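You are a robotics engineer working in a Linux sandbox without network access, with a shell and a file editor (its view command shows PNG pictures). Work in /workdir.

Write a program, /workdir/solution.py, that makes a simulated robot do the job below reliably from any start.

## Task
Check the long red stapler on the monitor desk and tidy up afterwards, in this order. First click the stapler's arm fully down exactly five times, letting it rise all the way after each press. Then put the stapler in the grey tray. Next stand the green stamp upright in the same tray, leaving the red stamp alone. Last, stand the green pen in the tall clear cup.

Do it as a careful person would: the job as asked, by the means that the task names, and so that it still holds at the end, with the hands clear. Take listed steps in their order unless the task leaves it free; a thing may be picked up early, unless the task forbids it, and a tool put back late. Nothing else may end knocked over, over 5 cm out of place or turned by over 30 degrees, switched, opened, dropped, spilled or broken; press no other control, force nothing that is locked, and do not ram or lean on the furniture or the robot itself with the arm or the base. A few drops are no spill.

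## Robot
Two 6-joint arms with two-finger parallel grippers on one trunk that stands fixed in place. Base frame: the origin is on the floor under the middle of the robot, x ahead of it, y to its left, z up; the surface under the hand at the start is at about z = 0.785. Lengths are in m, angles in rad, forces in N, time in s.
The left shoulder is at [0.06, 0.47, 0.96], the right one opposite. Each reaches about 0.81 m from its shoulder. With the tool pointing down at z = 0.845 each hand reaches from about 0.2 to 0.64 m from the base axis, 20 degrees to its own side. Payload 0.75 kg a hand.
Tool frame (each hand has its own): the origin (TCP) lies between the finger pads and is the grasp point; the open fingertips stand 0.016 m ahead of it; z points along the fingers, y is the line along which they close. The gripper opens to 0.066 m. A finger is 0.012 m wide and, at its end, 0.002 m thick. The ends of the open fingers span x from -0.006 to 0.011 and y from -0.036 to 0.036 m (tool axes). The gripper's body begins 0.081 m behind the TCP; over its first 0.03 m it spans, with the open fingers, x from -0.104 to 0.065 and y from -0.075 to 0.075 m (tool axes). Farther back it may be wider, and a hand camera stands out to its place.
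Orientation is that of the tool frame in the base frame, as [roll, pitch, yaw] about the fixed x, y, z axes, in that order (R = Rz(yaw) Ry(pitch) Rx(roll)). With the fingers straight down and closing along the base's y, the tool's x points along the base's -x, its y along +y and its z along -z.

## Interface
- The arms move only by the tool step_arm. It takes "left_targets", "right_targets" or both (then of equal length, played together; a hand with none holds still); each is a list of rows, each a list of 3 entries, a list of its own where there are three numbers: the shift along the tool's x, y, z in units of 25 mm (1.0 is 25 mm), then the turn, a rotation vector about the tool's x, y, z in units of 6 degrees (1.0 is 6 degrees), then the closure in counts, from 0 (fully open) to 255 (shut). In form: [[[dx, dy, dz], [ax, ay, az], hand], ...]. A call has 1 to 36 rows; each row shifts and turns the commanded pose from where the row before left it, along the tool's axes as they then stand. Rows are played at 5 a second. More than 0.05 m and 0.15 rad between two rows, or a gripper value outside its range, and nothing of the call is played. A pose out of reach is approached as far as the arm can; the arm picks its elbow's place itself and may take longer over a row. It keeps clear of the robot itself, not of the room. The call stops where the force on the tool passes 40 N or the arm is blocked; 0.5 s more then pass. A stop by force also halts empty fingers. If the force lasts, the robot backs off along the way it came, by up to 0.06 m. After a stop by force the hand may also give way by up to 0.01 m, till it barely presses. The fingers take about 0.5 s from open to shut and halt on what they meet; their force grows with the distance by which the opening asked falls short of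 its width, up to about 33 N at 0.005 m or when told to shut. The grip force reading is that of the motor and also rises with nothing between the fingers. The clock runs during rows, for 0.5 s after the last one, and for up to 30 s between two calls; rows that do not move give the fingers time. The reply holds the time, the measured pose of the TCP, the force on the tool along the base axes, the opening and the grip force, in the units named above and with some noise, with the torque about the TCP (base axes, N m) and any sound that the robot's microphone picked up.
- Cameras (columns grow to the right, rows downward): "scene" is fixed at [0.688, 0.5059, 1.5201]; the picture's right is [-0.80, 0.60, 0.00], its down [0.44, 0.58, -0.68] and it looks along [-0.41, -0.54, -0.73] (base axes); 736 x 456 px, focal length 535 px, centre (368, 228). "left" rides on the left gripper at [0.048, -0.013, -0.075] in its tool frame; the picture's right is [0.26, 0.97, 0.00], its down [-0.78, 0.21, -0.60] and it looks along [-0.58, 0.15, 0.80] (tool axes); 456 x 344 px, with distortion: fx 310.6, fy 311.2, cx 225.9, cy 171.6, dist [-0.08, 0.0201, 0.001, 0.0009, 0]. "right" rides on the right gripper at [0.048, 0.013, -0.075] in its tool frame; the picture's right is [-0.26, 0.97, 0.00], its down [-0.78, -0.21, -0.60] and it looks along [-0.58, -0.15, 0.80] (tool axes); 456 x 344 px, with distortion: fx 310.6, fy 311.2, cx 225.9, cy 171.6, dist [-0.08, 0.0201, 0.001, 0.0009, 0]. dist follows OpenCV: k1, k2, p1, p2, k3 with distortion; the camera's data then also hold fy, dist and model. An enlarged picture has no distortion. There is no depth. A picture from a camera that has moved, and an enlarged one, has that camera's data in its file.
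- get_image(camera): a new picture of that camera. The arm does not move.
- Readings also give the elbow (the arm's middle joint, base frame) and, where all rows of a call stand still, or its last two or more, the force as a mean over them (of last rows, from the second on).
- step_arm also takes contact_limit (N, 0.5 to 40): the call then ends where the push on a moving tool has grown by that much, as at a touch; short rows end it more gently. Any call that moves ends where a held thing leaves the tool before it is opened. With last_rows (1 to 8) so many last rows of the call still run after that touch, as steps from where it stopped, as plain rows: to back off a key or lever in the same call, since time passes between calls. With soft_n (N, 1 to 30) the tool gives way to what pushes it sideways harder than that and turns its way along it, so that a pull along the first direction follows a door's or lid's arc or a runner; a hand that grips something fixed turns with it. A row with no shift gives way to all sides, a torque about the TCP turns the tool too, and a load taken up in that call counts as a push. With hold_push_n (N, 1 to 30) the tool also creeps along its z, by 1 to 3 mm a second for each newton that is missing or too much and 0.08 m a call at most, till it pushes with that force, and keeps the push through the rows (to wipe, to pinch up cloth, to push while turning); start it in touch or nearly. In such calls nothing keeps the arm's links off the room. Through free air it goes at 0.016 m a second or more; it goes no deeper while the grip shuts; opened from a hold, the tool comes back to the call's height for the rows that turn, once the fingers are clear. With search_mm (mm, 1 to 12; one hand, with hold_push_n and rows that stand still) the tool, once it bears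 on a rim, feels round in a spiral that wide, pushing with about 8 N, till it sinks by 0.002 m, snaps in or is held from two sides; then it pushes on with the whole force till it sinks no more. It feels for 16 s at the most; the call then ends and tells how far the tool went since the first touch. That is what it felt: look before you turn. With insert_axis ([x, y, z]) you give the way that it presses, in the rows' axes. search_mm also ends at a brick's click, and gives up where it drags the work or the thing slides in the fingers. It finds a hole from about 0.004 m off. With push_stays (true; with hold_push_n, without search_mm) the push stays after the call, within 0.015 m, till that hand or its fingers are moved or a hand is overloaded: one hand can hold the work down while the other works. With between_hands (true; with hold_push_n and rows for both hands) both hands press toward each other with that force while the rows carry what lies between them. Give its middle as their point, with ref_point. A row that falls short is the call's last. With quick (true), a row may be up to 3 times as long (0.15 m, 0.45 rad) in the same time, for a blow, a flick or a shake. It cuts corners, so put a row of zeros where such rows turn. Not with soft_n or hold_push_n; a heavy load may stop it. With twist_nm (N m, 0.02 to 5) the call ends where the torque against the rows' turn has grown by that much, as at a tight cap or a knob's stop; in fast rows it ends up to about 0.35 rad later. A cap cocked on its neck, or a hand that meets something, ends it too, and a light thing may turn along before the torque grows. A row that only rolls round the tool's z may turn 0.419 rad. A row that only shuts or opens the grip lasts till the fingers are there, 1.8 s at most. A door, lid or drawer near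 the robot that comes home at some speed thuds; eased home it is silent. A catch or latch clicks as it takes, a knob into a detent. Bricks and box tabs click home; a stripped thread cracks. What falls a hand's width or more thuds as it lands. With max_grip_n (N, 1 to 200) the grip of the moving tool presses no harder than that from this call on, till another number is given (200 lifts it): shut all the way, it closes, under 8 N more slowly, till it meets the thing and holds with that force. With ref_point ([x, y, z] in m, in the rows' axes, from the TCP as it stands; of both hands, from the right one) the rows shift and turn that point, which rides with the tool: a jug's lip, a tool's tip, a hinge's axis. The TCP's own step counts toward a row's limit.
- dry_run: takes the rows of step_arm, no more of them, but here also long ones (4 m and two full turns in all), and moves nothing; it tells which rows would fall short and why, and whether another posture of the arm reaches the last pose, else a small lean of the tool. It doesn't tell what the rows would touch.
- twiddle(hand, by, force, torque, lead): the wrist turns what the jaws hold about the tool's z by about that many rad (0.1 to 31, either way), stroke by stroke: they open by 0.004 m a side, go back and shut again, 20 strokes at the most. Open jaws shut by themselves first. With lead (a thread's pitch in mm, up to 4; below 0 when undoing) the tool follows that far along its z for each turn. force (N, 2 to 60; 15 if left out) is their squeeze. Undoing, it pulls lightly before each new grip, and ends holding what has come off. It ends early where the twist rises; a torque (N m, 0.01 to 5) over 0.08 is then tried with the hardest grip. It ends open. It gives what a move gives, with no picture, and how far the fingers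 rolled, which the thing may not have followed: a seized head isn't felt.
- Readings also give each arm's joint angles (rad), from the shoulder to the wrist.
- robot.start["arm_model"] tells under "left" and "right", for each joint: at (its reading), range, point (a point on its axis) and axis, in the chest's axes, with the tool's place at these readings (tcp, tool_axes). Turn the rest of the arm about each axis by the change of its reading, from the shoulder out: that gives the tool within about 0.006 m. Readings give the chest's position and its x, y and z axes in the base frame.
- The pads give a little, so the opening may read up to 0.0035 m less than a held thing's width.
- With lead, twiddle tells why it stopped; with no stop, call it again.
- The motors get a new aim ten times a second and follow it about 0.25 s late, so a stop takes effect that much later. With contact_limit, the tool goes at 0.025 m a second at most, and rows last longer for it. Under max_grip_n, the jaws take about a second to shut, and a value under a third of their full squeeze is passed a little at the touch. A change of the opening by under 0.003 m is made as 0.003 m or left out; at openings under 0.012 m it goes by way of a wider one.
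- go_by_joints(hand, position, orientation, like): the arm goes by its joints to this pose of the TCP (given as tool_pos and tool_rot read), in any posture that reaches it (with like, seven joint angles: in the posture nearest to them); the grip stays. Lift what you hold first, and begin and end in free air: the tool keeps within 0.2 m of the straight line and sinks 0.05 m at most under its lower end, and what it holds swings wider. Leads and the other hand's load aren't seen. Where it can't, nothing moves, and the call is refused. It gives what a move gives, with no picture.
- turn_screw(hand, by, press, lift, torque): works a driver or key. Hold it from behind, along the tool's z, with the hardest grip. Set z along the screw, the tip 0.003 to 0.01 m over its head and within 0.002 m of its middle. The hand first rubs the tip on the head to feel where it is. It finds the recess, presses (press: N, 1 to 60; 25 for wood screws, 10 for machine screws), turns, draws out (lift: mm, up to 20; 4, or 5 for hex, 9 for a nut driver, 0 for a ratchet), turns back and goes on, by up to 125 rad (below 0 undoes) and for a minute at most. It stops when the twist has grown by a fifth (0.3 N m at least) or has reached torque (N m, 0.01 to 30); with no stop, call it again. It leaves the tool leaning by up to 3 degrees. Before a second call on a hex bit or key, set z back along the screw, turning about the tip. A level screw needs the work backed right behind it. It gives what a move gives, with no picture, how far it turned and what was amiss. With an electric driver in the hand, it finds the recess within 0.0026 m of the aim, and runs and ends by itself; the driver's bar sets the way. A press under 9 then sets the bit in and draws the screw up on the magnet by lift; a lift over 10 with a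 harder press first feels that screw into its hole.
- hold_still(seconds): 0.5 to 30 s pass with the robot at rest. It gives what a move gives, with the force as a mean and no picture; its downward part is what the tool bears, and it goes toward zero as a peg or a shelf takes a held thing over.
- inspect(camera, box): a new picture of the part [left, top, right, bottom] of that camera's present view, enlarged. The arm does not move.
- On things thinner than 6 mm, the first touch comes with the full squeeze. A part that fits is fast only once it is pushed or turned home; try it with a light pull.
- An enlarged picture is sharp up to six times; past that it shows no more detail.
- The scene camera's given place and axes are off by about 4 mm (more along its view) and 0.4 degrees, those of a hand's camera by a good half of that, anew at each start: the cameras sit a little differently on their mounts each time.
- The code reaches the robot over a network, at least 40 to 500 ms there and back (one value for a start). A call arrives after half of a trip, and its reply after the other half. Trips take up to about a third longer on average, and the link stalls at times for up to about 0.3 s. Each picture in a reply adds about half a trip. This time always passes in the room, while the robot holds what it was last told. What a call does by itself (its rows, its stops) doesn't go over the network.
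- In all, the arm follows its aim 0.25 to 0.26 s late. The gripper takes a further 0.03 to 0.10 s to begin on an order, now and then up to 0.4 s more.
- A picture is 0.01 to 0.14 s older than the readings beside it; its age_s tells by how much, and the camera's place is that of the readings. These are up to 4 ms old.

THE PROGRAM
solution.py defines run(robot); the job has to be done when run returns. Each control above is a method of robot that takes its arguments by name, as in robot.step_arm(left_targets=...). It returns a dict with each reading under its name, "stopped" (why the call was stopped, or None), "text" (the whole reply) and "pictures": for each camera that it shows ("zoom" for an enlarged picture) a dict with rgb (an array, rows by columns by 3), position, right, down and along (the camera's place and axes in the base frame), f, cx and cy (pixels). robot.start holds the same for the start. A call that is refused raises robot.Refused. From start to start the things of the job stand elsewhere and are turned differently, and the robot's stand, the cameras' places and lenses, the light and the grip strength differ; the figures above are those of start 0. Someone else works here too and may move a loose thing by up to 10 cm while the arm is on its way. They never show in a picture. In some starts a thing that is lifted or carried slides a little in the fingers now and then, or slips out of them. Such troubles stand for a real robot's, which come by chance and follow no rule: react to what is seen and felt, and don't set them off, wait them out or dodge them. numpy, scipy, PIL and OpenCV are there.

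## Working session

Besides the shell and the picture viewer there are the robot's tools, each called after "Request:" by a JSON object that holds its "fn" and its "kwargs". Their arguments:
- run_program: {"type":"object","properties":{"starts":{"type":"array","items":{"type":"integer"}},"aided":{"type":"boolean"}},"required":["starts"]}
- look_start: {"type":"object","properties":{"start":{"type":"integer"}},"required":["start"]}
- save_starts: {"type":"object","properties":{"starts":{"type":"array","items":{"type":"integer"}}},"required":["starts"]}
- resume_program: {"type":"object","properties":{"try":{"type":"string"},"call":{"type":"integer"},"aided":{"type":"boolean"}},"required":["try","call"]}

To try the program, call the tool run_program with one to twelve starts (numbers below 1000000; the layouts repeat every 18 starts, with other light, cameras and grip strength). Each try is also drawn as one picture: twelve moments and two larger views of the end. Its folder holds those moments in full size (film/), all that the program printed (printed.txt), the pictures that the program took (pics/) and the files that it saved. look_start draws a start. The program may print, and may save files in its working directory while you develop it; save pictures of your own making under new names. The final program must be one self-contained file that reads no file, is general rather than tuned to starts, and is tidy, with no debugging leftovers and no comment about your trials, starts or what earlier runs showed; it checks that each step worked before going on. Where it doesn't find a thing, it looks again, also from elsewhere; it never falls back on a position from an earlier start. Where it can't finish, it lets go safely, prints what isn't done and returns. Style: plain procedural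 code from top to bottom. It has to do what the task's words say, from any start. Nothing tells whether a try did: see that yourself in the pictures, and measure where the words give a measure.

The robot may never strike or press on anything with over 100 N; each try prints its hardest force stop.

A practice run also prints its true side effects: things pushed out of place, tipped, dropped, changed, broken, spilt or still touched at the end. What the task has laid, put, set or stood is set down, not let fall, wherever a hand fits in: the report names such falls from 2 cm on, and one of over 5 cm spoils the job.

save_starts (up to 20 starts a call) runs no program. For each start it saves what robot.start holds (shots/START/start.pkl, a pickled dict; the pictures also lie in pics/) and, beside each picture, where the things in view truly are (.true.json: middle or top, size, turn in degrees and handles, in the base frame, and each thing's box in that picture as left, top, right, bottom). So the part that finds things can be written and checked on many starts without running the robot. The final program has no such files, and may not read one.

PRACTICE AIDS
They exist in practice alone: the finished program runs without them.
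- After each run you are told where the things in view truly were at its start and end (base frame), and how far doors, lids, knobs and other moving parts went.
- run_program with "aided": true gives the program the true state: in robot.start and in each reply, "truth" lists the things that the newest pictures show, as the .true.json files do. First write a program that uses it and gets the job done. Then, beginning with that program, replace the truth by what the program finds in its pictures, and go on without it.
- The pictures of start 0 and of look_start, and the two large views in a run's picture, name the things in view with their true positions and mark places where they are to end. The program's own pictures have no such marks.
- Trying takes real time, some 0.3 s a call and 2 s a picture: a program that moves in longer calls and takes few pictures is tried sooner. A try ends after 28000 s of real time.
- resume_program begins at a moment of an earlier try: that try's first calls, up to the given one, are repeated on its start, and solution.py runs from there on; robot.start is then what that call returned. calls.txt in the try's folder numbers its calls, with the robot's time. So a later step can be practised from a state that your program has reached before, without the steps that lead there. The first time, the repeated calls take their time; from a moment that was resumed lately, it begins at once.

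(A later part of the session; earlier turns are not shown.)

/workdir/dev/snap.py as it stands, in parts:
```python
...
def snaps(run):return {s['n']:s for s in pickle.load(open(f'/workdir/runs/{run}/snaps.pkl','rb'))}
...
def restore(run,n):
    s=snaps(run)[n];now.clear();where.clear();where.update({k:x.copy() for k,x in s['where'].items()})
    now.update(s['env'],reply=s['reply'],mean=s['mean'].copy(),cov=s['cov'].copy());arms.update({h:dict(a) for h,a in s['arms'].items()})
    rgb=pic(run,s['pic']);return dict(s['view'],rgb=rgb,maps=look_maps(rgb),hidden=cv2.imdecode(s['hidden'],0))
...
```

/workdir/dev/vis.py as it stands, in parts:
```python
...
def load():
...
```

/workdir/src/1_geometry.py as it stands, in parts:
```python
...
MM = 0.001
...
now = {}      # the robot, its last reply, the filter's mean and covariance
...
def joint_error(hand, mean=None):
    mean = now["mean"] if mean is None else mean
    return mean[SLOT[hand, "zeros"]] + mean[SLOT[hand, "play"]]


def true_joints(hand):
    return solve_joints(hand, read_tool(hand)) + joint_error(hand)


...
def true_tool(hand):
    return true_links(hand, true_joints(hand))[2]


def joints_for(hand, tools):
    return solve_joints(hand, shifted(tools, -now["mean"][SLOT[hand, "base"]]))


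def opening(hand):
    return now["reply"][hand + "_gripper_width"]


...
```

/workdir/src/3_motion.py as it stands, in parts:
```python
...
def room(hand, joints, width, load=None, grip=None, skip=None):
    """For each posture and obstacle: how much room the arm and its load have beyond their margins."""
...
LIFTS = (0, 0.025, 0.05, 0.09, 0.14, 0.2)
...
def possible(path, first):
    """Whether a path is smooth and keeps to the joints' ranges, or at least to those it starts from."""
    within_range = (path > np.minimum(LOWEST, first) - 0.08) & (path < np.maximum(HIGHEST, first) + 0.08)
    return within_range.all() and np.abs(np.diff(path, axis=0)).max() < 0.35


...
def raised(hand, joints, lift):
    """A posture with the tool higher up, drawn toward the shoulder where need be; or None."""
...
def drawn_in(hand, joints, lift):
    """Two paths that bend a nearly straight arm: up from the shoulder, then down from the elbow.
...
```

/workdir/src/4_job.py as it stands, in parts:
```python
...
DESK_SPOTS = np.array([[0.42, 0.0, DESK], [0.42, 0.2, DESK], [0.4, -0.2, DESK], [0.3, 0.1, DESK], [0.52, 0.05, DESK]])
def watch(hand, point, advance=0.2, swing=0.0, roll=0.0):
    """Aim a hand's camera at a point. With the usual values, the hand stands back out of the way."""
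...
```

Request:
{"fn": "run_program", "kwargs": {"starts": [2,3,5,7,10,13], "aided": true}}

```text
start 2: the program ran to its end; ended at 577 s after 379 calls; force stops 0; side effects: none; picture: runs/012_start2/film.png
truly, at the start (base frame, m): stapler arm middle [0.404, -0.024, 0.826], turned to -0.0 degrees (shut 0.0, open 9.0); stapler middle [0.405, -0.024, 0.801], turned -176.0 degrees; scrap tray top [0.449, -0.26, 0.788], turned 112.0 degrees; passed stamp middle [0.56, -0.02, 0.82], turned -90.0 degrees; pen middle [0.388, 0.238, 0.79], turned 89.0 degrees; tall sample cup middle [0.433, 0.061, 0.828], turned -90.0 degrees; scrap tray middle [0.449, -0.26, 0.796], turned 112.0 degrees; computer power button middle [0.627, 0.185, 0.914], slid to -0.0 (shut 0.0, open 0.004); reject stamp middle [0.53, 0.25, 0.82], turned -90.0 degrees
truly, at the end (base frame, m): stapler arm middle [0.479, -0.249, 0.829], turned to -0.0 degrees (shut 0.0, open 9.0); stapler middle [0.48, -0.25, 0.804], turned 112.0 degrees; passed stamp middle [0.395, -0.241, 0.823], turned 112.0 degrees; pen middle [0.422, 0.065, 0.859], turned -27.0 degrees; tall sample cup middle [0.433, 0.061, 0.828], turned -90.0 degrees; scrap tray middle [0.449, -0.26, 0.796], turned 112.0 degrees; reject stamp middle [0.53, 0.25, 0.82], turned -90.0 degrees; computer power button middle [0.627, 0.185, 0.914], slid to -0.0 (shut 0.0, open 0.004)
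truly, parts that move: stapler arm turns from 0 (shut) to 9 (open) degrees: -0 at the start, -0 to 9 on the way, -0 at the end; computer power button slides from 0 (shut) to 4 (open) mm: -0 at the start, -0 to -0 on the way, -0 at the end; die plug knob slides from 0 (shut) to 35 (open) mm: 0 at the start, 0 to 0 on the way, 0 at the end; right desk outlet switch turns from 0 (shut) to 24 (open) degrees: 24 at the start, 24 to 24 on the way, 24 at the end
Trouble: the stapler slipped out of the fingers.
Trouble: the green stamp can't be set down as it is held.
Trouble: the pen slipped out of the fingers.
All done.

start 3: the program ran to its end; ended at 390 s after 249 calls; force stops 0; side effects: stamp passed tipped; stamp passed was dropped, not set down; picture: runs/012_start3/film.png
truly, at the start (base frame, m): stapler arm middle [0.275, -0.014, 0.826], turned to -0.0 degrees (shut 0.0, open 9.0); stapler middle [0.274, -0.014, 0.801], turned 16.0 degrees; scrap tray top [0.409, -0.203, 0.788], turned 164.0 degrees; passed stamp middle [0.51, -0.02, 0.82], turned -90.0 degrees; pen middle [0.278, 0.172, 0.79], turned -6.0 degrees; tall sample cup middle [0.395, 0.068, 0.828], turned 114.0 degrees; scrap tray middle [0.409, -0.203, 0.796], turned 164.0 degrees; computer power button middle [0.577, 0.185, 0.914], slid to -0.0 (shut 0.0, open 0.004); power adapter middle [0.615, -0.095, 0.801], turned -98.0 degrees; reject stamp middle [0.48, 0.25, 0.82], turned -90.0 degrees; adapter cord middle [0.667, -0.254, 0.789]; tied cable bundle middle [0.626, 0.066, 0.799], turned -78.0 degrees
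truly, at the end (base frame, m): stapler arm middle [0.418, -0.171, 0.829], turned to -0.0 degrees (shut 0.0, open 9.0); stapler middle [0.42, -0.171, 0.804], turned 164.0 degrees; scrap tray top [0.409, -0.203, 0.788], turned 164.0 degrees; passed stamp middle [0.506, 0.186, 0.799], turned 26.0 degrees; pen middle [0.278, 0.172, 0.79], turned -6.0 degrees; tall sample cup middle [0.395, 0.068, 0.828], turned 114.0 degrees; scrap tray middle [0.409, -0.203, 0.796], turned 164.0 degrees; die plug knob middle [0.463, -0.544, 1.052], slid to 0.0 (shut 0.0, open 0.035); power adapter middle [0.615, -0.095, 0.801], turned -98.0 degrees; adapter cord middle [0.667, -0.254, 0.789]; reject stamp middle [0.48, 0.25, 0.82], turned -90.0 degrees
truly, parts that move: stapler arm turns from 0 (shut) to 9 (open) degrees: -0 at the start, -0 to 9 on the way, -0 at the end; computer power button slides from 0 (shut) to 4 (open) mm: -0 at the start, -0 to -0 on the way, -0 at the end; die plug knob slides from 0 (shut) to 35 (open) mm: 0 at the start, 0 to 0 on the way, 0 at the end; melt flow tester start button slides from 0 (shut) to 4 (open) mm: -0 at the start, -0 to -0 on the way, -0 at the end; right desk outlet switch turns from 0 (shut) to 24 (open) degrees: 24 at the start, 24 to 24 on the way, 24 at the end
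Trouble: the stapler slipped out of the fingers.
Trouble: the stapler is not where it was.
Trouble: the green stamp slipped out of the fingers.
Trouble: no hand can take the green stamp.
Trouble: no hand can take the green stamp.
Trouble: no hand can take the green stamp.
Trouble: no hand can take the green stamp.
Trouble: no hand can take the green stamp.
Trouble: no hand can take the green stamp.
Trouble: no hand can take the green stamp.
Trouble: no hand can take the green stamp.
Trouble: no hand can take the green stamp.
Not done: put the green stamp in the tray; put the pen in the cup; see that the stapler has stayed; see that the green stamp has stayed; see that the pen has stayed.

start 5: the program ran to its end; ended at 503 s after 364 calls; force stops 0; side effects: none; picture: runs/012_start5/film.png
truly, at the start (base frame, m): stapler arm middle [0.322, 0.008, 0.826], turned to -0.0 degrees (shut 0.0, open 9.0); stapler middle [0.321, 0.009, 0.801], turned -21.0 degrees; scrap tray top [0.32, -0.19, 0.788], turned 58.0 degrees; passed stamp middle [0.51, -0.02, 0.82], turned -90.0 degrees; pen middle [0.277, 0.222, 0.79], turned 3.0 degrees; tall sample cup middle [0.367, 0.106, 0.828], turned 85.0 degrees; scrap tray middle [0.32, -0.19, 0.796], turned 58.0 degrees; computer power button middle [0.577, 0.185, 0.914], slid to -0.0 (shut 0.0, open 0.004); reject stamp middle [0.48, 0.25, 0.82], turned -90.0 degrees; tied cable bundle middle [0.626, 0.066, 0.799], turned -78.0 degrees; power adapter middle [0.615, -0.095, 0.801], turned -98.0 degrees
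truly, at the end (base frame, m): stapler arm middle [0.349, -0.209, 0.829], turned to -0.0 degrees (shut 0.0, open 9.0); stapler middle [0.35, -0.208, 0.804], turned -122.0 degrees; passed stamp middle [0.303, -0.132, 0.823], turned 59.0 degrees; pen middle [0.358, 0.109, 0.859], turned 162.0 degrees; tall sample cup middle [0.367, 0.106, 0.828], turned 85.0 degrees; scrap tray middle [0.32, -0.19, 0.796], turned 58.0 degrees; reject stamp middle [0.48, 0.25, 0.82], turned -90.0 degrees; computer power button middle [0.577, 0.185, 0.914], slid to -0.0 (shut 0.0, open 0.004)
truly, parts that move: stapler arm turns from 0 (shut) to 9 (open) degrees: -0 at the start, -0 to 9 on the way, -0 at the end; computer power button slides from 0 (shut) to 4 (open) mm: -0 at the start, -0 to -0 on the way, -0 at the end; die plug knob slides from 0 (shut) to 35 (open) mm: 0 at the start, 0 to 0 on the way, 0 at the end; melt flow tester start button slides from 0 (shut) to 4 (open) mm: -0 at the start, -0 to -0 on the way, -0 at the end; melt flow tester heat button slides from 0 (shut) to 4 (open) mm: -0 at the start, -0 to -0 on the way, -0 at the end; right desk outlet switch turns from 0 (shut) to 24 (open) degrees: 24 at the start, 24 to 24 on the way, 24 at the end
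Trouble: the stapler slipped out of the fingers.
Trouble: the green stamp slipped out of the fingers.
Trouble: the right arm has no clear way.
Trouble: the pen slipped out of the fingers.
All done.

start 7: the program ran to its end; ended at 234 s after 178 calls; force stops 0; side effects: none; picture: runs/012_start7/film.png
truly, at the start (base frame, m): stapler arm middle [0.379, 0.089, 0.826], turned to -0.0 degrees (shut 0.0, open 9.0); stapler middle [0.379, 0.088, 0.801], turned 89.0 degrees; scrap tray top [0.399, -0.188, 0.788], turned 26.0 degrees; passed stamp middle [0.56, 0.03, 0.82], turned -90.0 degrees; pen middle [0.36, 0.227, 0.79], turned -18.0 degrees; tall sample cup middle [0.447, 0.152, 0.828], turned 103.0 degrees; scrap tray middle [0.399, -0.188, 0.796], turned 26.0 degrees; computer power button middle [0.627, 0.235, 0.914], slid to -0.0 (shut 0.0, open 0.004); reject stamp middle [0.53, 0.3, 0.82], turned -90.0 degrees; tied cable bundle middle [0.676, 0.116, 0.799], turned -78.0 degrees
truly, at the end (base frame, m): stapler arm middle [0.39, -0.031, 0.837], turned to -0.0 degrees (shut 0.0, open 9.0); stapler middle [0.393, -0.036, 0.813], turned 137.0 degrees; scrap tray top [0.399, -0.189, 0.788], turned 26.0 degrees; passed stamp middle [0.56, 0.03, 0.82], turned -90.0 degrees; pen middle [0.36, 0.227, 0.79], turned -18.0 degrees; tall sample cup middle [0.447, 0.152, 0.828], turned 103.0 degrees; scrap tray middle [0.399, -0.189, 0.796], turned 26.0 degrees; power adapter middle [0.665, -0.045, 0.801], turned -98.0 degrees; computer monitor middle [0.735, 0.535, 1.062], turned -90.0 degrees; reject stamp middle [0.53, 0.3, 0.82], turned -90.0 degrees; tied cable bundle middle [0.676, 0.116, 0.799], turned -78.0 degrees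; computer power button middle [0.627, 0.235, 0.914], slid to -0.0 (shut 0.0, open 0.004)
truly, parts that move: stapler arm turns from 0 (shut) to 9 (open) degrees: -0 at the start, -0 to 9 on the way, -0 at the end; computer power button slides from 0 (shut) to 4 (open) mm: -0 at the start, -0 to -0 on the way, -0 at the end; melt flow tester start button slides from 0 (shut) to 4 (open) mm: -0 at the start, -0 to -0 on the way, -0 at the end; die plug knob slides from 0 (shut) to 35 (open) mm: 0 at the start, 0 to 0 on the way, 0 at the end; melt flow tester heat button slides from 0 (shut) to 4 (open) mm: -0 at the start, -0 to -0 on the way, -0 at the end; melt flow tester purge button slides from 0 (shut) to 4 (open) mm: -0 at the start, -0 to -0 on the way, -0 at the end
ht hand can't reach that far.
Trouble: the right arm has no clear way.
Trouble: the right hand can't reach that far.
Trouble: the right arm has no clear way.
Trouble: the right hand can't reach that far.
Trouble: the right arm has no clear way.
Trouble: the right hand can't reach that far.
Trouble: the right arm has no clear way.
Trouble: the right hand can't reach that far.
Trouble: the right arm has no clear way.
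Trouble: the right hand can't reach that far.
Trouble: the right hand can't reach that far.
Trouble: the right hand can't reach that far.
Trouble: the right hand can't reach that far.
Trouble: the right hand can't reach that far.
Trouble: the right hand can't reach that far.
Trouble: the right hand can't reach that far.
Trouble: the right hand can't reach that far.
Trouble: the right hand can't reach that far.
Trouble: the right hand can't reach that far.
Trouble: the right hand can't reach that far.
Trouble: the right hand can't reach that far.
Trouble: the right hand can't reach that far.
Trouble: the right hand can't reach that far.
Trouble: the right hand can't reach that far.
Trouble: the right hand can't reach that far.
Trouble: the right hand can't reach that far.
Trouble: the right hand can't reach that far.
Trouble: the right hand can't reach that far.
Trouble: the right hand can't reach that far.
Trouble: the right hand can't reach that far.
Trouble: the right hand can't reach that far.
Trouble: the right hand can't reach that far.
Trouble: the right hand can't reach that far.
Trouble: the right hand can't reach that far.
Trouble: the right hand can't reach that far.
Trouble: the right hand can't reach that far.
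Trouble: the right hand can't reach that far.
Trouble: the right hand can't reach that far.
Trouble: the right hand can't reach that far.
Trouble: the right hand can't reach that far.
Trouble: the right hand can't reach that far.
Trouble: the right hand can't reach that far.
Trouble: the right hand can't reach that far.
Trouble: the right hand can't reach that far.
Trouble: the right hand can't reach that far.
Trouble: the right hand can't reach that far.
Trouble: the right hand can't reach that far.
Trouble: the right hand can't reach that far.
Trouble: the right hand can't reach that far.
Trouble: the right hand can't reach that far.
Not done: put the stapler in the tray; put the green stamp in the tray; put the pen in the cup; see that the stapler has stayed; see that the green stamp has stayed; see that the pen has stayed.

start 10: the program ran to its end; ended at 257 s after 153 calls; force stops 0; side effects: stapler tipped; stapler was let fall 4 cm into its place; picture: runs/012_start10/film.png
truly, at the start (base frame, m): stapler arm middle [0.328, -0.043, 0.826], turned to -0.0 degrees (shut 0.0, open 9.0); stapler middle [0.329, -0.043, 0.801], turned -178.0 degrees; scrap tray top [0.313, -0.178, 0.788], turned 178.0 degrees; passed stamp middle [0.56, -0.02, 0.82], turned -90.0 degrees; pen middle [0.401, 0.06, 0.79], turned -158.0 degrees; tall sample cup middle [0.46, 0.253, 0.828], turned -152.0 degrees; scrap tray middle [0.313, -0.178, 0.796], turned 178.0 degrees; computer power button middle [0.627, 0.185, 0.914], slid to -0.0 (shut 0.0, open 0.004); reject stamp middle [0.53, 0.25, 0.82], turned -90.0 degrees; power adapter middle [0.665, -0.095, 0.801], turned -98.0 degrees; tied cable bundle middle [0.676, 0.066, 0.799], turned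 -78.0 degrees
truly, at the end (base frame, m): stapler arm middle [0.315, -0.162, 0.806], turned to -0.0 degrees (shut 0.0, open 9.0); stapler middle [0.317, -0.137, 0.807], turned -180.0 degrees; scrap tray top [0.313, -0.178, 0.788], turned 178.0 degrees; passed stamp middle [0.56, -0.02, 0.82], turned -90.0 degrees; pen middle [0.401, 0.06, 0.79], turned -158.0 degrees; tall sample cup middle [0.46, 0.253, 0.828], turned -152.0 degrees; scrap tray middle [0.313, -0.178, 0.796], turned 178.0 degrees
truly, parts that move: stapler arm turns from 0 (shut) to 9 (open) degrees: -0 at the start, -0 to 9 on the way, -0 at the end; computer power button slides from 0 (shut) to 4 (open) mm: -0 at the start, -0 to -0 on the way, -0 at the end; die plug knob slides from 0 (shut) to 35 (open) mm: 0 at the start, 0 to 0 on the way, 0 at the end
Trouble: the stapler slipped out of the fingers.
Trouble: no hand can take the stapler.
Trouble: no hand can take the stapler.
Trouble: no hand can take the stapler.
Trouble: no hand can take the stapler.
Trouble: no hand can take the stapler.
Trouble: no hand can take the stapler.
Trouble: no hand can take the stapler.
Trouble: no hand can take the stapler.
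Trouble: no hand can take the stapler.
Not done: put the stapler in the tray; put the green stamp in the tray; put the pen in the cup; see that the stapler has stayed; see that the green stamp has stayed; see that the pen has stayed.

start 13: the program ran to its end; ended at 951 s after 617 calls; force stops 0; side effects: none; picture: runs/012_start13/film.png
truly, at the start (base frame, m): stapler arm middle [0.492, 0.096, 0.826], turned to -0.0 degrees (shut 0.0, open 9.0); stapler middle [0.493, 0.096, 0.801], turned -169.0 degrees; scrap tray top [0.357, -0.247, 0.788], turned -105.0 degrees; passed stamp middle [0.56, -0.02, 0.82], turned -90.0 degrees; pen middle [0.304, 0.117, 0.79], turned 164.0 degrees; tall sample cup middle [0.46, 0.236, 0.828], turned -139.0 degrees; scrap tray middle [0.357, -0.247, 0.796], turned -105.0 degrees; reject stamp middle [0.53, 0.25, 0.82], turned -90.0 degrees; computer power button middle [0.627, 0.185, 0.914], slid to -0.0 (shut 0.0, open 0.004); power adapter middle [0.665, -0.095, 0.801], turned -98.0 degrees
truly, at the end (base frame, m): stapler arm middle [0.39, -0.258, 0.829], turned to -0.0 degrees (shut 0.0, open 9.0); stapler middle [0.391, -0.256, 0.804], turned -105.0 degrees; scrap tray top [0.357, -0.247, 0.788], turned -105.0 degrees; passed stamp middle [0.339, -0.202, 0.823], turned 75.0 degrees; pen middle [0.458, 0.229, 0.858], turned -118.0 degrees; tall sample cup middle [0.462, 0.237, 0.828], turned -140.0 degrees; reject stamp middle [0.53, 0.25, 0.82], turned -90.0 degrees; scrap tray middle [0.357, -0.247, 0.796], turned -105.0 degrees; computer monitor middle [0.735, 0.485, 1.062], turned -90.0 degrees; computer power button middle [0.627, 0.185, 0.914], slid to -0.0 (shut 0.0, open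 0.004)
truly, parts that move: stapler arm turns from 0 (shut) to 9 (open) degrees: -0 at the start, -0 to 9 on the way, -0 at the end; computer power button slides from 0 (shut) to 4 (open) mm: -0 at the start, -0 to -0 on the way, -0 at the end; die plug knob slides from 0 (shut) to 35 (open) mm: 0 at the start, 0 to 0 on the way, 0 at the end; melt flow tester start button slides from 0 (shut) to 4 (open) mm: -0 at the start, -0 to -0 on the way, -0 at the end; melt flow tester heat button slides from 0 (shut) to 4 (open) mm: -0 at the start, -0 to -0 on the way, -0 at the end; melt flow bench drawer slides from 0 (shut) to 410 (open) mm: 0 at the start, 0 to 0 on the way, 0 at the end; right desk outlet switch turns from 0 (shut) to 24 (open) degrees: 24 at the start, 24 to 24 on the way, 24 at the end
Trouble: the stapler slipped out of the fingers.
Trouble: the green stamp slipped out of the fingers.
Trouble: the pen slipped out of the fingers.
Trouble: the pen is not where it was.
Trouble: the pen is not where it was.
Trouble: the pen is not where it was.
Trouble: the pen is not where it was.
Trouble: the pen is not where it was.
Trouble: the pen is not where it was.
Trouble: the pen is not where it was.
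All done.
```

```bash
cd /workdir; python3 dev/sumlog.py 012; grep -n -v " see " runs/012_start7/log.txt | sed -n '/DROP/,$p' | head -90 | cut -c1-220
```

```text
2 press r q3=1.1 F23 w slid0/0 | apler r t-30/180 q3=1.4 F17 w35.0 slid1/1 | !! play the stapler slipped out of the fingers q3=1.4 F15 w slid0/0 | apler r t-20/180 q3=1.1 F24 w33.0>32.5 slid2/1 | stamp r t30/-30 q3=0.9 F24 w27.0 slid1/1 | !! set_down the green stamp can't be set down as i q3=0.9 F28 w slid1/0 | stamp r t20/-0 q3=1.3 F14 w27.0 slid1/1 | pen l t10/180 @30.3 q3=2. F10 w8.5 slid4/0 | !! play the pen slipped out of the fingers | pen l t10/-0 @-30.3 q3=1.4 F17 w9.0 slid1/1  574.9 c379 END 
3 press r q3=1.4 F21 w slid0/0 | apler r t0/180 q3=1.3 F17 w32.6 slid2/1 | !! play the stapler slipped out of the fingers q3=1.3 F8 w slid0/0 | apler r t0/180 | !! pick_up the stapler is not where it was q3=1.4 F7 w slid0/0 | apler r t-10/180 q3=1.4 F14 w32.6>32.1 slid2/3 | stamp r t30/180 q3=0.9 F12 w23.1 slid1/0 | !! play the green stamp slipped out of the fingers | !! plan_grasp no hand can take the green stamp | !! plan_grasp no hand can take the green stamp | !! plan_grasp no hand can take the green stamp | !! plan_grasp no hand can take the green stamp | !! plan_grasp no hand can take the green stamp | !! plan_grasp no hand can take the green stamp | !! plan_grasp no hand can take the green stamp | !! plan_grasp no hand can take the green stamp | !! plan_grasp no hand can take the green stamp  361.8 c249 END 
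5 press l q3=1.2 F22 w slid0/0 | apler r t-10/-0 q3=1. F18 w34.8 slid0/1 | !! play the stapler slipped out of the fingers q3=1. F9 w slid0/0 | apler r t-10/-0 q3=1.8 F14 w32.9 slid1/1 | stamp r t-30/180 q3=1. F29 w23.1 slid3/1 | !! play the green stamp slipped out of the fingers q3=1. F30 w slid0/0 | !! travel the right arm has no clear way | stamp r t-10/180 q3=0.8 F26 w23.0 slid1/2 | pen l t10/180 @30.3 q3=1.9 F11 w8.4 slid2/2 | !! play the pen slipped out of the fingers | pen l t20/180 @40.2 q3=1.5 F18 w8.1 slid4/2  501.0 c364 END 
7 press l q3=1.1 F21 w slid0/0 | apler r t-30/-0 q3=1.1 F19 w34.7 slid2/1 | !! play the stapler slipped out of the fingers q3=1.1 F28 w slid0/0 | !! travel the right arm has no clear way | !! travel the right arm has no clear way | !! reach the right hand can't reach that far | apler r t-20/-0 | !! travel the right arm has no clear way | !! reach the right hand can't reach that far | apler r t10/180 | !! travel the right arm has no clear way | !! reach the right hand can't reach that far | apler r t0/-0 | !! travel the right arm has no clear way | !! reach the right hand can't reach that far | apler r t0/10 | !! travel the right arm has no clear way | !! reach the right hand can't reach that far | apler r t0/180 | !! travel the right arm has no clear way | !! reach the right hand can't reach that far | apler r t10/180 | !! travel the right arm has no clear way | !! reach the right hand can't reach that far | apler r t-0/-170 | !! travel the right arm has no clear way | !! reach the right hand can't reach that far | !! travel the right arm has no clear way | !! reach the right hand can't reach that far | !! reach the right hand can't reach that far | !! reach the right hand can't reach that far | !! reach the right hand can't reach that far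 | !! reach the right hand can't reach that far | !! reach the right hand can't reach that far | !! reach the right hand can't reach that far | !! reach the right hand can't reach that far | !! reach the right hand can't reach that far | !! reach the right hand can't reach that far | !! reach the right hand can't reach that far | !! reach the right hand can't reach that far | !! reach the right hand can't reach that far | !! reach the right hand can't reach that far | !! reach the right hand can't reach that far | !! reach the right hand can't reach that far | !! reach the right hand can't reach that far | !! reach the right hand can't reach that far | !! reach the right hand can't reach that far | !! reach the right hand can't reach that far | !! reach the right hand can't reach that far | !! reach the right hand can't reach that far | !! reach the right hand can't reach that far | !! reach the right hand can't reach that far | !! reach the right hand can't reach that far | !! reach the right hand can't reach that far | !! reach the right hand can't reach that far | !! reach the right hand can't reach that far | !! reach the right hand can't reach that far | !! reach the right hand can't reach that far | !! reach the right hand can't reach that far | !! reach the right hand can't reach that far | !! reach the right hand can't reach that far | !! reach the right hand can't reach that far | !! reach the right hand can't reach that far | !! reach the right hand can't reach that far | !! reach the right hand can't reach that far | !! reach the right hand can't reach that far | !! reach the right hand can't reach that far | !! reach the right hand can't reach that far | !! reach the right hand can't reach that far  234.3 c178 END 
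10 press r q3=1. F22 w slid0/0 | apler r t0/-0 q3=1.3 F12 w32.5 slid1/1 | !! play the stapler slipped out of the fingers q3=1.3 F10 w slid0/0 | !! plan_grasp no hand can take the stapler | !! plan_grasp no hand can take the stapler | !! plan_grasp no hand can take the stapler | !! plan_grasp no hand can take the stapler | !! plan_grasp no hand can take the stapler | !! plan_grasp no hand can take the stapler | !! plan_grasp no hand can take the stapler | !! plan_grasp no hand can take the stapler | !! plan_grasp no hand can take the stapler  200.0 c153 END 
13 press l q3=1.2 F26 w slid0/0 | apler l t20/-0 RELAY q3=1.2 F12 w32.5 slid1/1 | !! play the stapler slipped out of the fingers q3=1.2 F20 w slid0/0 | apler l t20/-0 RELAY q3=1.4 F22 w32.2 slid1/1 | apler r t-20/-0 q3=1.2 F20 w32.8 slid2/1 | stamp r t60/90 q3=1.2 F10 w47.0 slid1/0 | !! play the green stamp slipped out of the fingers q3=1.2 F10 w slid0/0 | stamp r t70/-90 q3=1.8 F12 w47.0 slid3/1 | pen l t10/180 @30.3 q3=2. F11 w8.1 slid2/1 | !! play the pen slipped out of the fingers | pen l t10/180 @30.3 q3=1.9 F18 w8.4 slid3/3 | pen l t20/180 @32.2 | !! pick_up the pen is not where it was q3=1.9 F9 w slid0/0 | pen l t20/180 @32.2 | !! pick_up the pen is not where it was q3=1.9 F12 w slid0/0 | pen l t10/180 @30.3 q3=1.8 F9 w slid0/0 | !! pick_up the pen is not where it was q3=1.8 F15 w slid0/0 | pen l t40/180 @44.8 | !! pick_up the pen is not where it was q3=1.8 F10 w slid0/0 | pen l t30/180 @34.4 q3=1.8 F7 w slid0/0 | !! pick_up the pen is not where it was q3=1.8 F10 w slid0/0 | pen l t20/180 @40.2 | !! pick_up the pen is not where it was q3=1.9 F11 w slid0/0 | pen l t20/180 @32.2 | !! pick_up the pen is not where it was q3=1.9 F11 w slid0/0 | pen l t-10/-0 @36.7 q3=1.8 F17 w7.5 slid7/4  950.2 c617 END 
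137: 160.6 c104 DROP stapler [388.4 -34.3 828.5]
138: 169.0 c106 !! play the stapler slipped out of the fingers
139: 169.0 c106 == back_off
140: 173.4 c107  reach r [ 435.  -205.3  959.5] miss [-0.8 -1.7  0.3] 0.8deg F [-23.3 -14.   -5.1] w0.0
141: 173.4 c107 !! travel the right arm has no clear way
142: 173.4 c107 == tidy stapler
143: 173.4 c107 == find tray
145: 173.4 c108  look tray True moved [ 0.1 -0.1 -0. ] [-0.  0. -0.] at [ 397.6 -187.5  784.8] err [ 2.1 -0.2]
146: 173.4 c108 == find stapler
148: 173.4 c112  search scene stapler False True [384.2 -35.2 785. ]
152: 173.4 c115  look stapler True moved [-0. -0.  0.] [-0.  0. -0.] at [384.2 -35.2 785. ] err [-6.  -0.3]
154: 173.4 c116 == find red stamp
156: 173.4 c117  look red stamp False moved [0. 0. 0.] [0. 0. 0.] at [524.8 302.  784.9] err 
157: 181.4 c118  travel l [ 312.1  379.  1112.6] miss [-0.2  0.3  1.5] 1.5deg q [-0.3 -0.5  1.9 -0.   1.4  0. ] w65.9
158: 181.4 c118 !! travel the right arm has no clear way
159: 181.4 c118 == back_off
160: 181.4 c118 !! reach the right hand can't reach that far
161: 181.4 c118 == tidy stapler
162: 181.4 c118 == find tray
164: 181.4 c119  look tray True moved [ 0.1  0.  -0. ] [-0.  0.  0.] at [ 397.5 -187.7  784.8] err [ 2.2 -0.1]
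165: 181.4 c119 == find stapler
167: 181.4 c120  look stapler True moved [0.1 0.2 0. ] [-0.   0.  -0.1] at [384.1 -35.6 785. ] err [-5.3 -0.9]
169: 181.4 c121 == find red stamp
172: 181.4 c123  look red stamp True moved [ 0.1  0.  -0. ] [ 0.  -0.   0.1] at [524.9 302.1 784.9] err [-1.5  0.7]
173: 181.4 c123 == pick_up stapler
174: 181.4 c123 PLAN stapler right tilt -20 turn -0 [ 0.  0. 44.] 
175: 187.4 c124  travel l [ 209.4  237.7 1123.9] miss [-0.1 -0.6 -2. ] 1.4deg q [-1.  -0.6  1.9  0.   1.3  0. ] w65.9
176: 188.8 c125 !! travel the right arm has no clear way
177: 188.8 c125 == back_off
178: 190.5 c126 !! reach the right hand can't reach that far
179: 190.5 c126 == tidy stapler
180: 190.5 c126 == find tray
182: 190.5 c127  look tray True moved [ 0.1 -0.  -0. ] [-0.  0. -0.] at [ 397.6 -187.8  784.8] err [ 2.2 -0.1]
183: 190.5 c127 == find stapler
185: 190.5 c128  look stapler True moved [0.1 0.2 0. ] [-0.  0. -0.] at [384.1 -35.6 785. ] err [-5.4 -0.9]
187: 190.5 c129 == find red stamp
190: 190.5 c131  look red stamp True moved [-0.2 -0.5 -0. ] [-0. -0.  0.] at [524.6 301.5 784.9] err [-1.6  0.3]
191: 190.5 c131 == pick_up stapler
192: 190.5 c131 PLAN stapler right tilt 10 turn 180 [ 0.  0. 44.] 
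193: 194.7 c132  travel l [ 209.4  237.7 1123.9] miss [ 0.9 -0.7  0.1] 0.3deg q [-1.  -0.6  1.9  0.   1.3  0. ] w65.9
194: 195.9 c133 !! travel the right arm has no clear way
195: 195.9 c133 == back_off
196: 197.2 c134 !! reach the right hand can't reach that far
197: 197.2 c134 == tidy stapler
198: 197.2 c134 == find tray
200: 197.2 c135  look tray True moved [ 0.1  0.  -0. ] [-0.  0.  0.] at [ 397.5 -187.7  784.8] err [2.2 0. ]
201: 197.2 c135 == find stapler
203: 197.2 c136  look stapler True moved [0.1 0.2 0. ] [-0.  0. -0.] at [384.  -35.5 785. ] err [-5.3 -0.8]
205: 197.2 c137 == find red stamp
208: 197.2 c139  look red stamp True moved [ 0.1 -0.1 -0. ] [-0. -0.  0.] at [524.7 301.4 784.9] err [-1.6  0.2]
209: 197.2 c139 == pick_up stapler
210: 197.2 c139 PLAN stapler right tilt 0 turn -0 [ 0.  0. 44.] 
211: 197.2 c139  travel l [ 209.4  237.7 1123.9] miss [ 0.8 -0.6  1. ] 0.3deg q [-1.  -0.6  1.9  0.   1.3  0. ] w65.9
212: 200.9 c140 !! travel the right arm has no clear way
213: 200.9 c140 == back_off
214: 202.6 c141 !! reach the right hand can't reach that far
215: 202.6 c141 == tidy stapler
216: 202.6 c141 == find tray
218: 202.6 c142  look tray True moved [ 0.1  0.  -0. ] [-0.  0. -0.] at [ 397.5 -187.7  784.8] err [2.2 0.1]
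219: 202.6 c142 == find stapler
221: 202.6 c143  look stapler True moved [0.1 0.2 0. ] [-0.   0.  -0.1] at [384.  -35.5 785.1] err [-5.4 -0.7]
223: 202.6 c144 == find red stamp
226: 202.6 c146  look red stamp True moved [ 0. -0. -0.] [-0. -0.  0.] at [524.8 301.4 784.9] err [-1.6  0.1]
227: 202.6 c146 == pick_up stapler
228: 202.6 c146 PLAN stapler right tilt 0 turn 10 [ 0.  0. 44.] 
229: 202.6 c146  travel l [ 209.4  237.8 1123.9] miss [ 0.1 -0.9  2.6] 0.6deg q [-1.  -0.6  1.9  0.   1.3 -0. ] w65.9
230: 206.4 c147 !! travel the right arm has no clear way
231: 206.4 c147 == back_off
232: 208.0 c148 !! reach the right hand can't reach that far
233: 208.0 c148 == tidy stapler
234: 208.0 c148 == find tray
236: 208.0 c149  look tray True moved [ 0.1  0.  -0. ] [-0.  0. -0.] at [ 397.5 -187.7  784.8] err [2.1 0.1]
237: 208.0 c149 == find stapler
239: 208.0 c150  look stapler True moved [0.1 0.2 0. ] [-0.   0.  -0.1] at [384.  -35.5 785.1] err [-5.4 -0.7]
241: 208.0 c151 == find red stamp
244: 208.0 c153  look red stamp True moved [-0.2 -0.  -0. ] [-0. -0. -0.] at [524.6 301.3 784.8] err [-1.7  0.1]
245: 208.0 c153 == pick_up stapler
246: 208.0 c153 PLAN stapler right tilt 0 turn 180 [ 0.  0. 44.] 
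247: 212.5 c154  travel l [ 187.2  272.2 1172.2] miss [ 0.3 -0.6 -1.2] 0.4deg q [-1.  -0.6  1.8  0.   1.5  0. ] w65.9
248: 213.8 c155 !! travel the right arm has no clear way
249: 213.8 c155 == back_off
250: 215.1 c156 !! reach the right hand can't reach that far
251: 215.1 c156 == tidy stapler
252: 215.1 c156 == find tray
254: 215.1 c157  look tray True moved [ 0.1 -0.  -0. ] [-0.  0.  0.] at [ 397.5 -187.7  784.8] err [1.3 0.1]
255: 215.1 c157 == find stapler
257: 215.1 c158  look stapler True moved [0.1 0.2 0. ] [-0.   0.  -0.1] at [384.  -35.4 785.1] err [-6.2 -0.6]
259: 215.1 c159 == find red stamp
262: 215.1 c161  look red stamp True moved [ 0.3  0.1 -0. ] [-0. -0. -0.] at [525.  301.4 784.8] err 
263: 215.1 c161 == pick_up stapler
```

View /workdir/runs/012_start7/film.png

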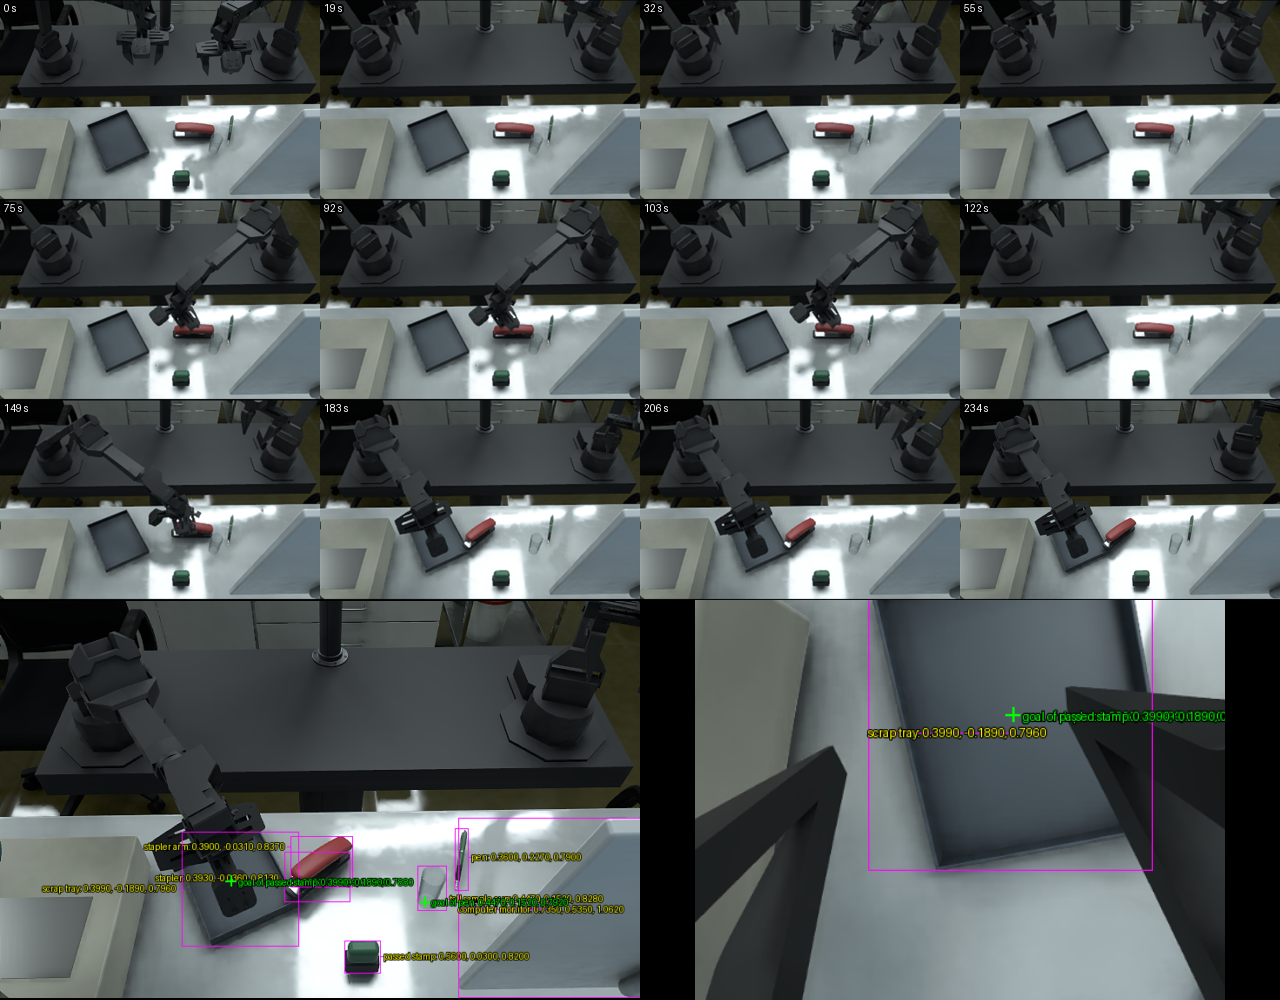

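```bash
cd /workdir; cat dev/snap.py dev/lib.py; cat > dev/t40.py <<'EOF'
from snap import *
S=pickle.load(open('runs/012_start7/snaps.pkl','rb'))
print(len(S))
EOF
python3 dev/t40.py; grep -n " see " runs/012_start7/log.txt | sed -n '55,75p' | cut -c1-150
```

```text
from lib import *
import lib,functools,os
@functools.lru_cache(None)
def snaps(run):return {s['n']:s for s in pickle.load(open(f'/workdir/runs/{run}/snaps.pkl','rb'))}
def pf(run,i):return sorted(glob.glob(f'/workdir/runs/{run}/pics/*_zoom.png'),key=lambda f:int(f.split('/')[-1].split('_')[0]))[i-1]
def pic(run,i):return cv2.imread(pf(run,i))[:,:,::-1].copy()
def restore(run,n):
    s=snaps(run)[n];now.clear();where.clear();where.update({k:x.copy() for k,x in s['where'].items()})
    now.update(s['env'],reply=s['reply'],mean=s['mean'].copy(),cov=s['cov'].copy());arms.update({h:dict(a) for h,a in s['arms'].items()})
    rgb=pic(run,s['pic']);return dict(s['view'],rgb=rgb,maps=look_maps(rgb),hidden=cv2.imdecode(s['hidden'],0))
def whole(run,i,cam='scene'):
    j=json.load(open(pf(run,i)[:-3]+'json'));j={k:np.array(x) if isinstance(x,list) else x for k,x in j.items()};j['rgb']=pic(run,i);return view_of(cam,j)
def G(g):return ' '.join('%s %.2f'%(k,x) for k,x in g.items())
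import sys,pickle,glob,json,time
src=''.join(open(f).read() for f in sorted(glob.glob('/workdir/src/[1-9]_*.py')))
exec(compile(src,'solution','exec'))
np.set_printoptions(precision=4,suppress=True,linewidth=200)
exec(open('/workdir/dev/dbg.py').read())
def reset(start):
    d=np.concatenate([np.array(v) for v in DOUBT.values()]);now.clear();where.clear();arms.update({h:{"holds":None} for h in SIDE})
    now.update(reply=start,mean=np.zeros(len(d)),cov=np.diag(d**2),whole={})
85
189: 190.5 c131  see v055 left f836 cup+95/100 gre?100/5 red+100/78
199: 197.2 c135  see v056 scene f1078 tra+100/56 gre+98/130 sta+72/100
202: 197.2 c136  see v057 scene f1681 tra+95/34 cup+90/62 sta+70/100
204: 197.2 c137  see v058 scene f610 tra+100/56 pen+125/70 cup+100/100 gre+98/130 red-0/130 sta+70/100
206: 197.2 c138  see v059 scene f2550 red-0/130
207: 197.2 c139  see v060 left f841 cup+92/100 red+100/80
217: 202.6 c142  see v061 scene f1078 tra+100/56 gre+98/130 sta+72/100
220: 202.6 c143  see v062 scene f1681 tra+91/34 cup+90/62 sta+70/100
222: 202.6 c144  see v063 scene f610 tra+100/56 pen+125/70 cup+100/100 gre+98/130 red-0/130 sta+70/100
224: 202.6 c145  see v064 scene f2550 red-0/130
225: 202.6 c146  see v065 left f847 cup+95/100 red+100/82
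235: 208.0 c149  see v066 scene f1078 tra+100/56 gre+97/130 sta+70/100
238: 208.0 c150  see v067 scene f1681 tra+100/34 cup+90/62 sta+70/100
240: 208.0 c151  see v068 scene f610 tra+100/56 pen+125/70 cup+100/100 gre+98/100 red-0/130 sta+70/100
242: 208.0 c152  see v069 scene f2550 red-0/130
243: 208.0 c153  see v070 left f847 cup+100/100 red+100/82
253: 215.1 c157  see v071 scene f1078 tra+100/56 gre+100/130 sta+70/100
256: 215.1 c158  see v072 scene f1681 tra+95/34 cup+85/62 sta+70/100
258: 215.1 c159  see v073 scene f610 tra+100/56 pen+125/70 cup+98/100 gre+98/100 red-0/130 sta+70/100
260: 215.1 c160  see v074 scene f2550 red-0/130
261: 215.1 c161  see v075 left f972 red+100/130
```

```bash
cd /workdir; cat > dev/t40.py <<'EOF'
from snap import *
restore('012_start7',56);now.update(whim=0,dice=np.random.default_rng(0))
h='right';first=true_joints(h);print(first,first-joint_error(h),true_tool(h)[:3,3],true_tool(h)[:3,2])
def trav(hand,tool):
    last=joints_for(hand,tool);print('last',last)
    body={"width": opening(hand), "load": None, "grip": None}
    needed = np.minimum(room(hand, np.array([first, last]), **body).min(0) - 2 * MM, 2*MM)
    for lift in LIFTS:
        for p in drawn_in(hand,first,lift):print(lift,p[0],p[-1],possible(p,first),(room(hand,p,**body)-needed).min())
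        print(raised(hand,first,lift))
lib.travel=trav;lib.set_fingers=lambda *a:0
watch(h,DESK_SPOTS[0])
EOF
python3 dev/t40.py
```

```text
[0.5787 0.7996 0.7405 0.0727 2.0917 0.1225] [0.5622 0.7989 0.7378 0.1171 2.1073 0.1123] [ 0.4365 -0.2042  0.9597] [-0.4286 -0.2048 -0.88  ]
last [ 0.8947 -0.5148  1.9067  0.0084  1.3742 -0.0225]
0 [0.5787 0.7996 0.7405 0.0727 2.0917 0.1225] [0.5787 0.6498 0.7305 0.0811 2.251  0.1373] False -0.010588973888692791
0 [0.5787 0.6498 0.7305 0.0811 2.251  0.1373] [0.5787 0.6598 1.     0.0685 1.9722 0.113 ] False -0.010588973888692791
[0.5787 0.7996 0.7405 0.0727 2.0917 0.1225]
0.025 [0.5787 0.7996 0.7405 0.0727 2.0917 0.1225] [0.5787 0.6086 0.7305 0.084  2.2921 0.1418] False -0.015408433275157094
0.025 [0.5787 0.6086 0.7305 0.084  2.2921 0.1418] [0.5787 0.6186 1.     0.0698 2.0134 0.1162] False -0.015408433275157094
[0.577  0.6626 0.9058 0.0706 2.0636 0.1182]
0.05 [0.5787 0.7996 0.7405 0.0727 2.0917 0.1225] [0.5787 0.5673 0.7305 0.0872 2.3332 0.1466] False -0.020279983525936983
0.05 [0.5787 0.5673 0.7305 0.0872 2.3332 0.1466] [0.5787 0.5773 1.     0.0712 2.0545 0.1194] False -0.020279983525936983
[0.5751 0.5453 1.0255 0.0696 2.0613 0.1159]
0.09 [0.5787 0.7996 0.7405 0.0727 2.0917 0.1225] [0.5787 0.5013 0.7305 0.0933 2.399  0.1551] False -0.02816207975087167
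0.09 [0.5787 0.5013 0.7305 0.0933 2.399  0.1551] [0.5787 0.5113 1.     0.0739 2.1204 0.1249] False -0.02816207975087167
[0.5717 0.3804 1.1598 0.0689 2.092  0.1144]
0.14 [0.5787 0.7996 0.7405 0.0727 2.0917 0.1225] [0.5787 0.4187 0.7305 0.1029 2.4811 0.1676] False -0.03409050952900125
0.14 [0.5787 0.4187 0.7305 0.1029 2.4811 0.1676] [0.5787 0.4287 1.     0.0781 2.2027 0.1325] False -0.03409050952900125
None
0.2 [0.5787 0.7996 0.7405 0.0727 2.0917 0.1225] [0.5787 0.3197 0.7305 0.1185 2.5795 0.1866] False -0.035728242441266496
0.2 [0.5787 0.3197 0.7305 0.1185 2.5795 0.1866] [0.5787 0.3297 1.     0.0847 2.3014 0.1428] False -0.035728242441266496
None
```

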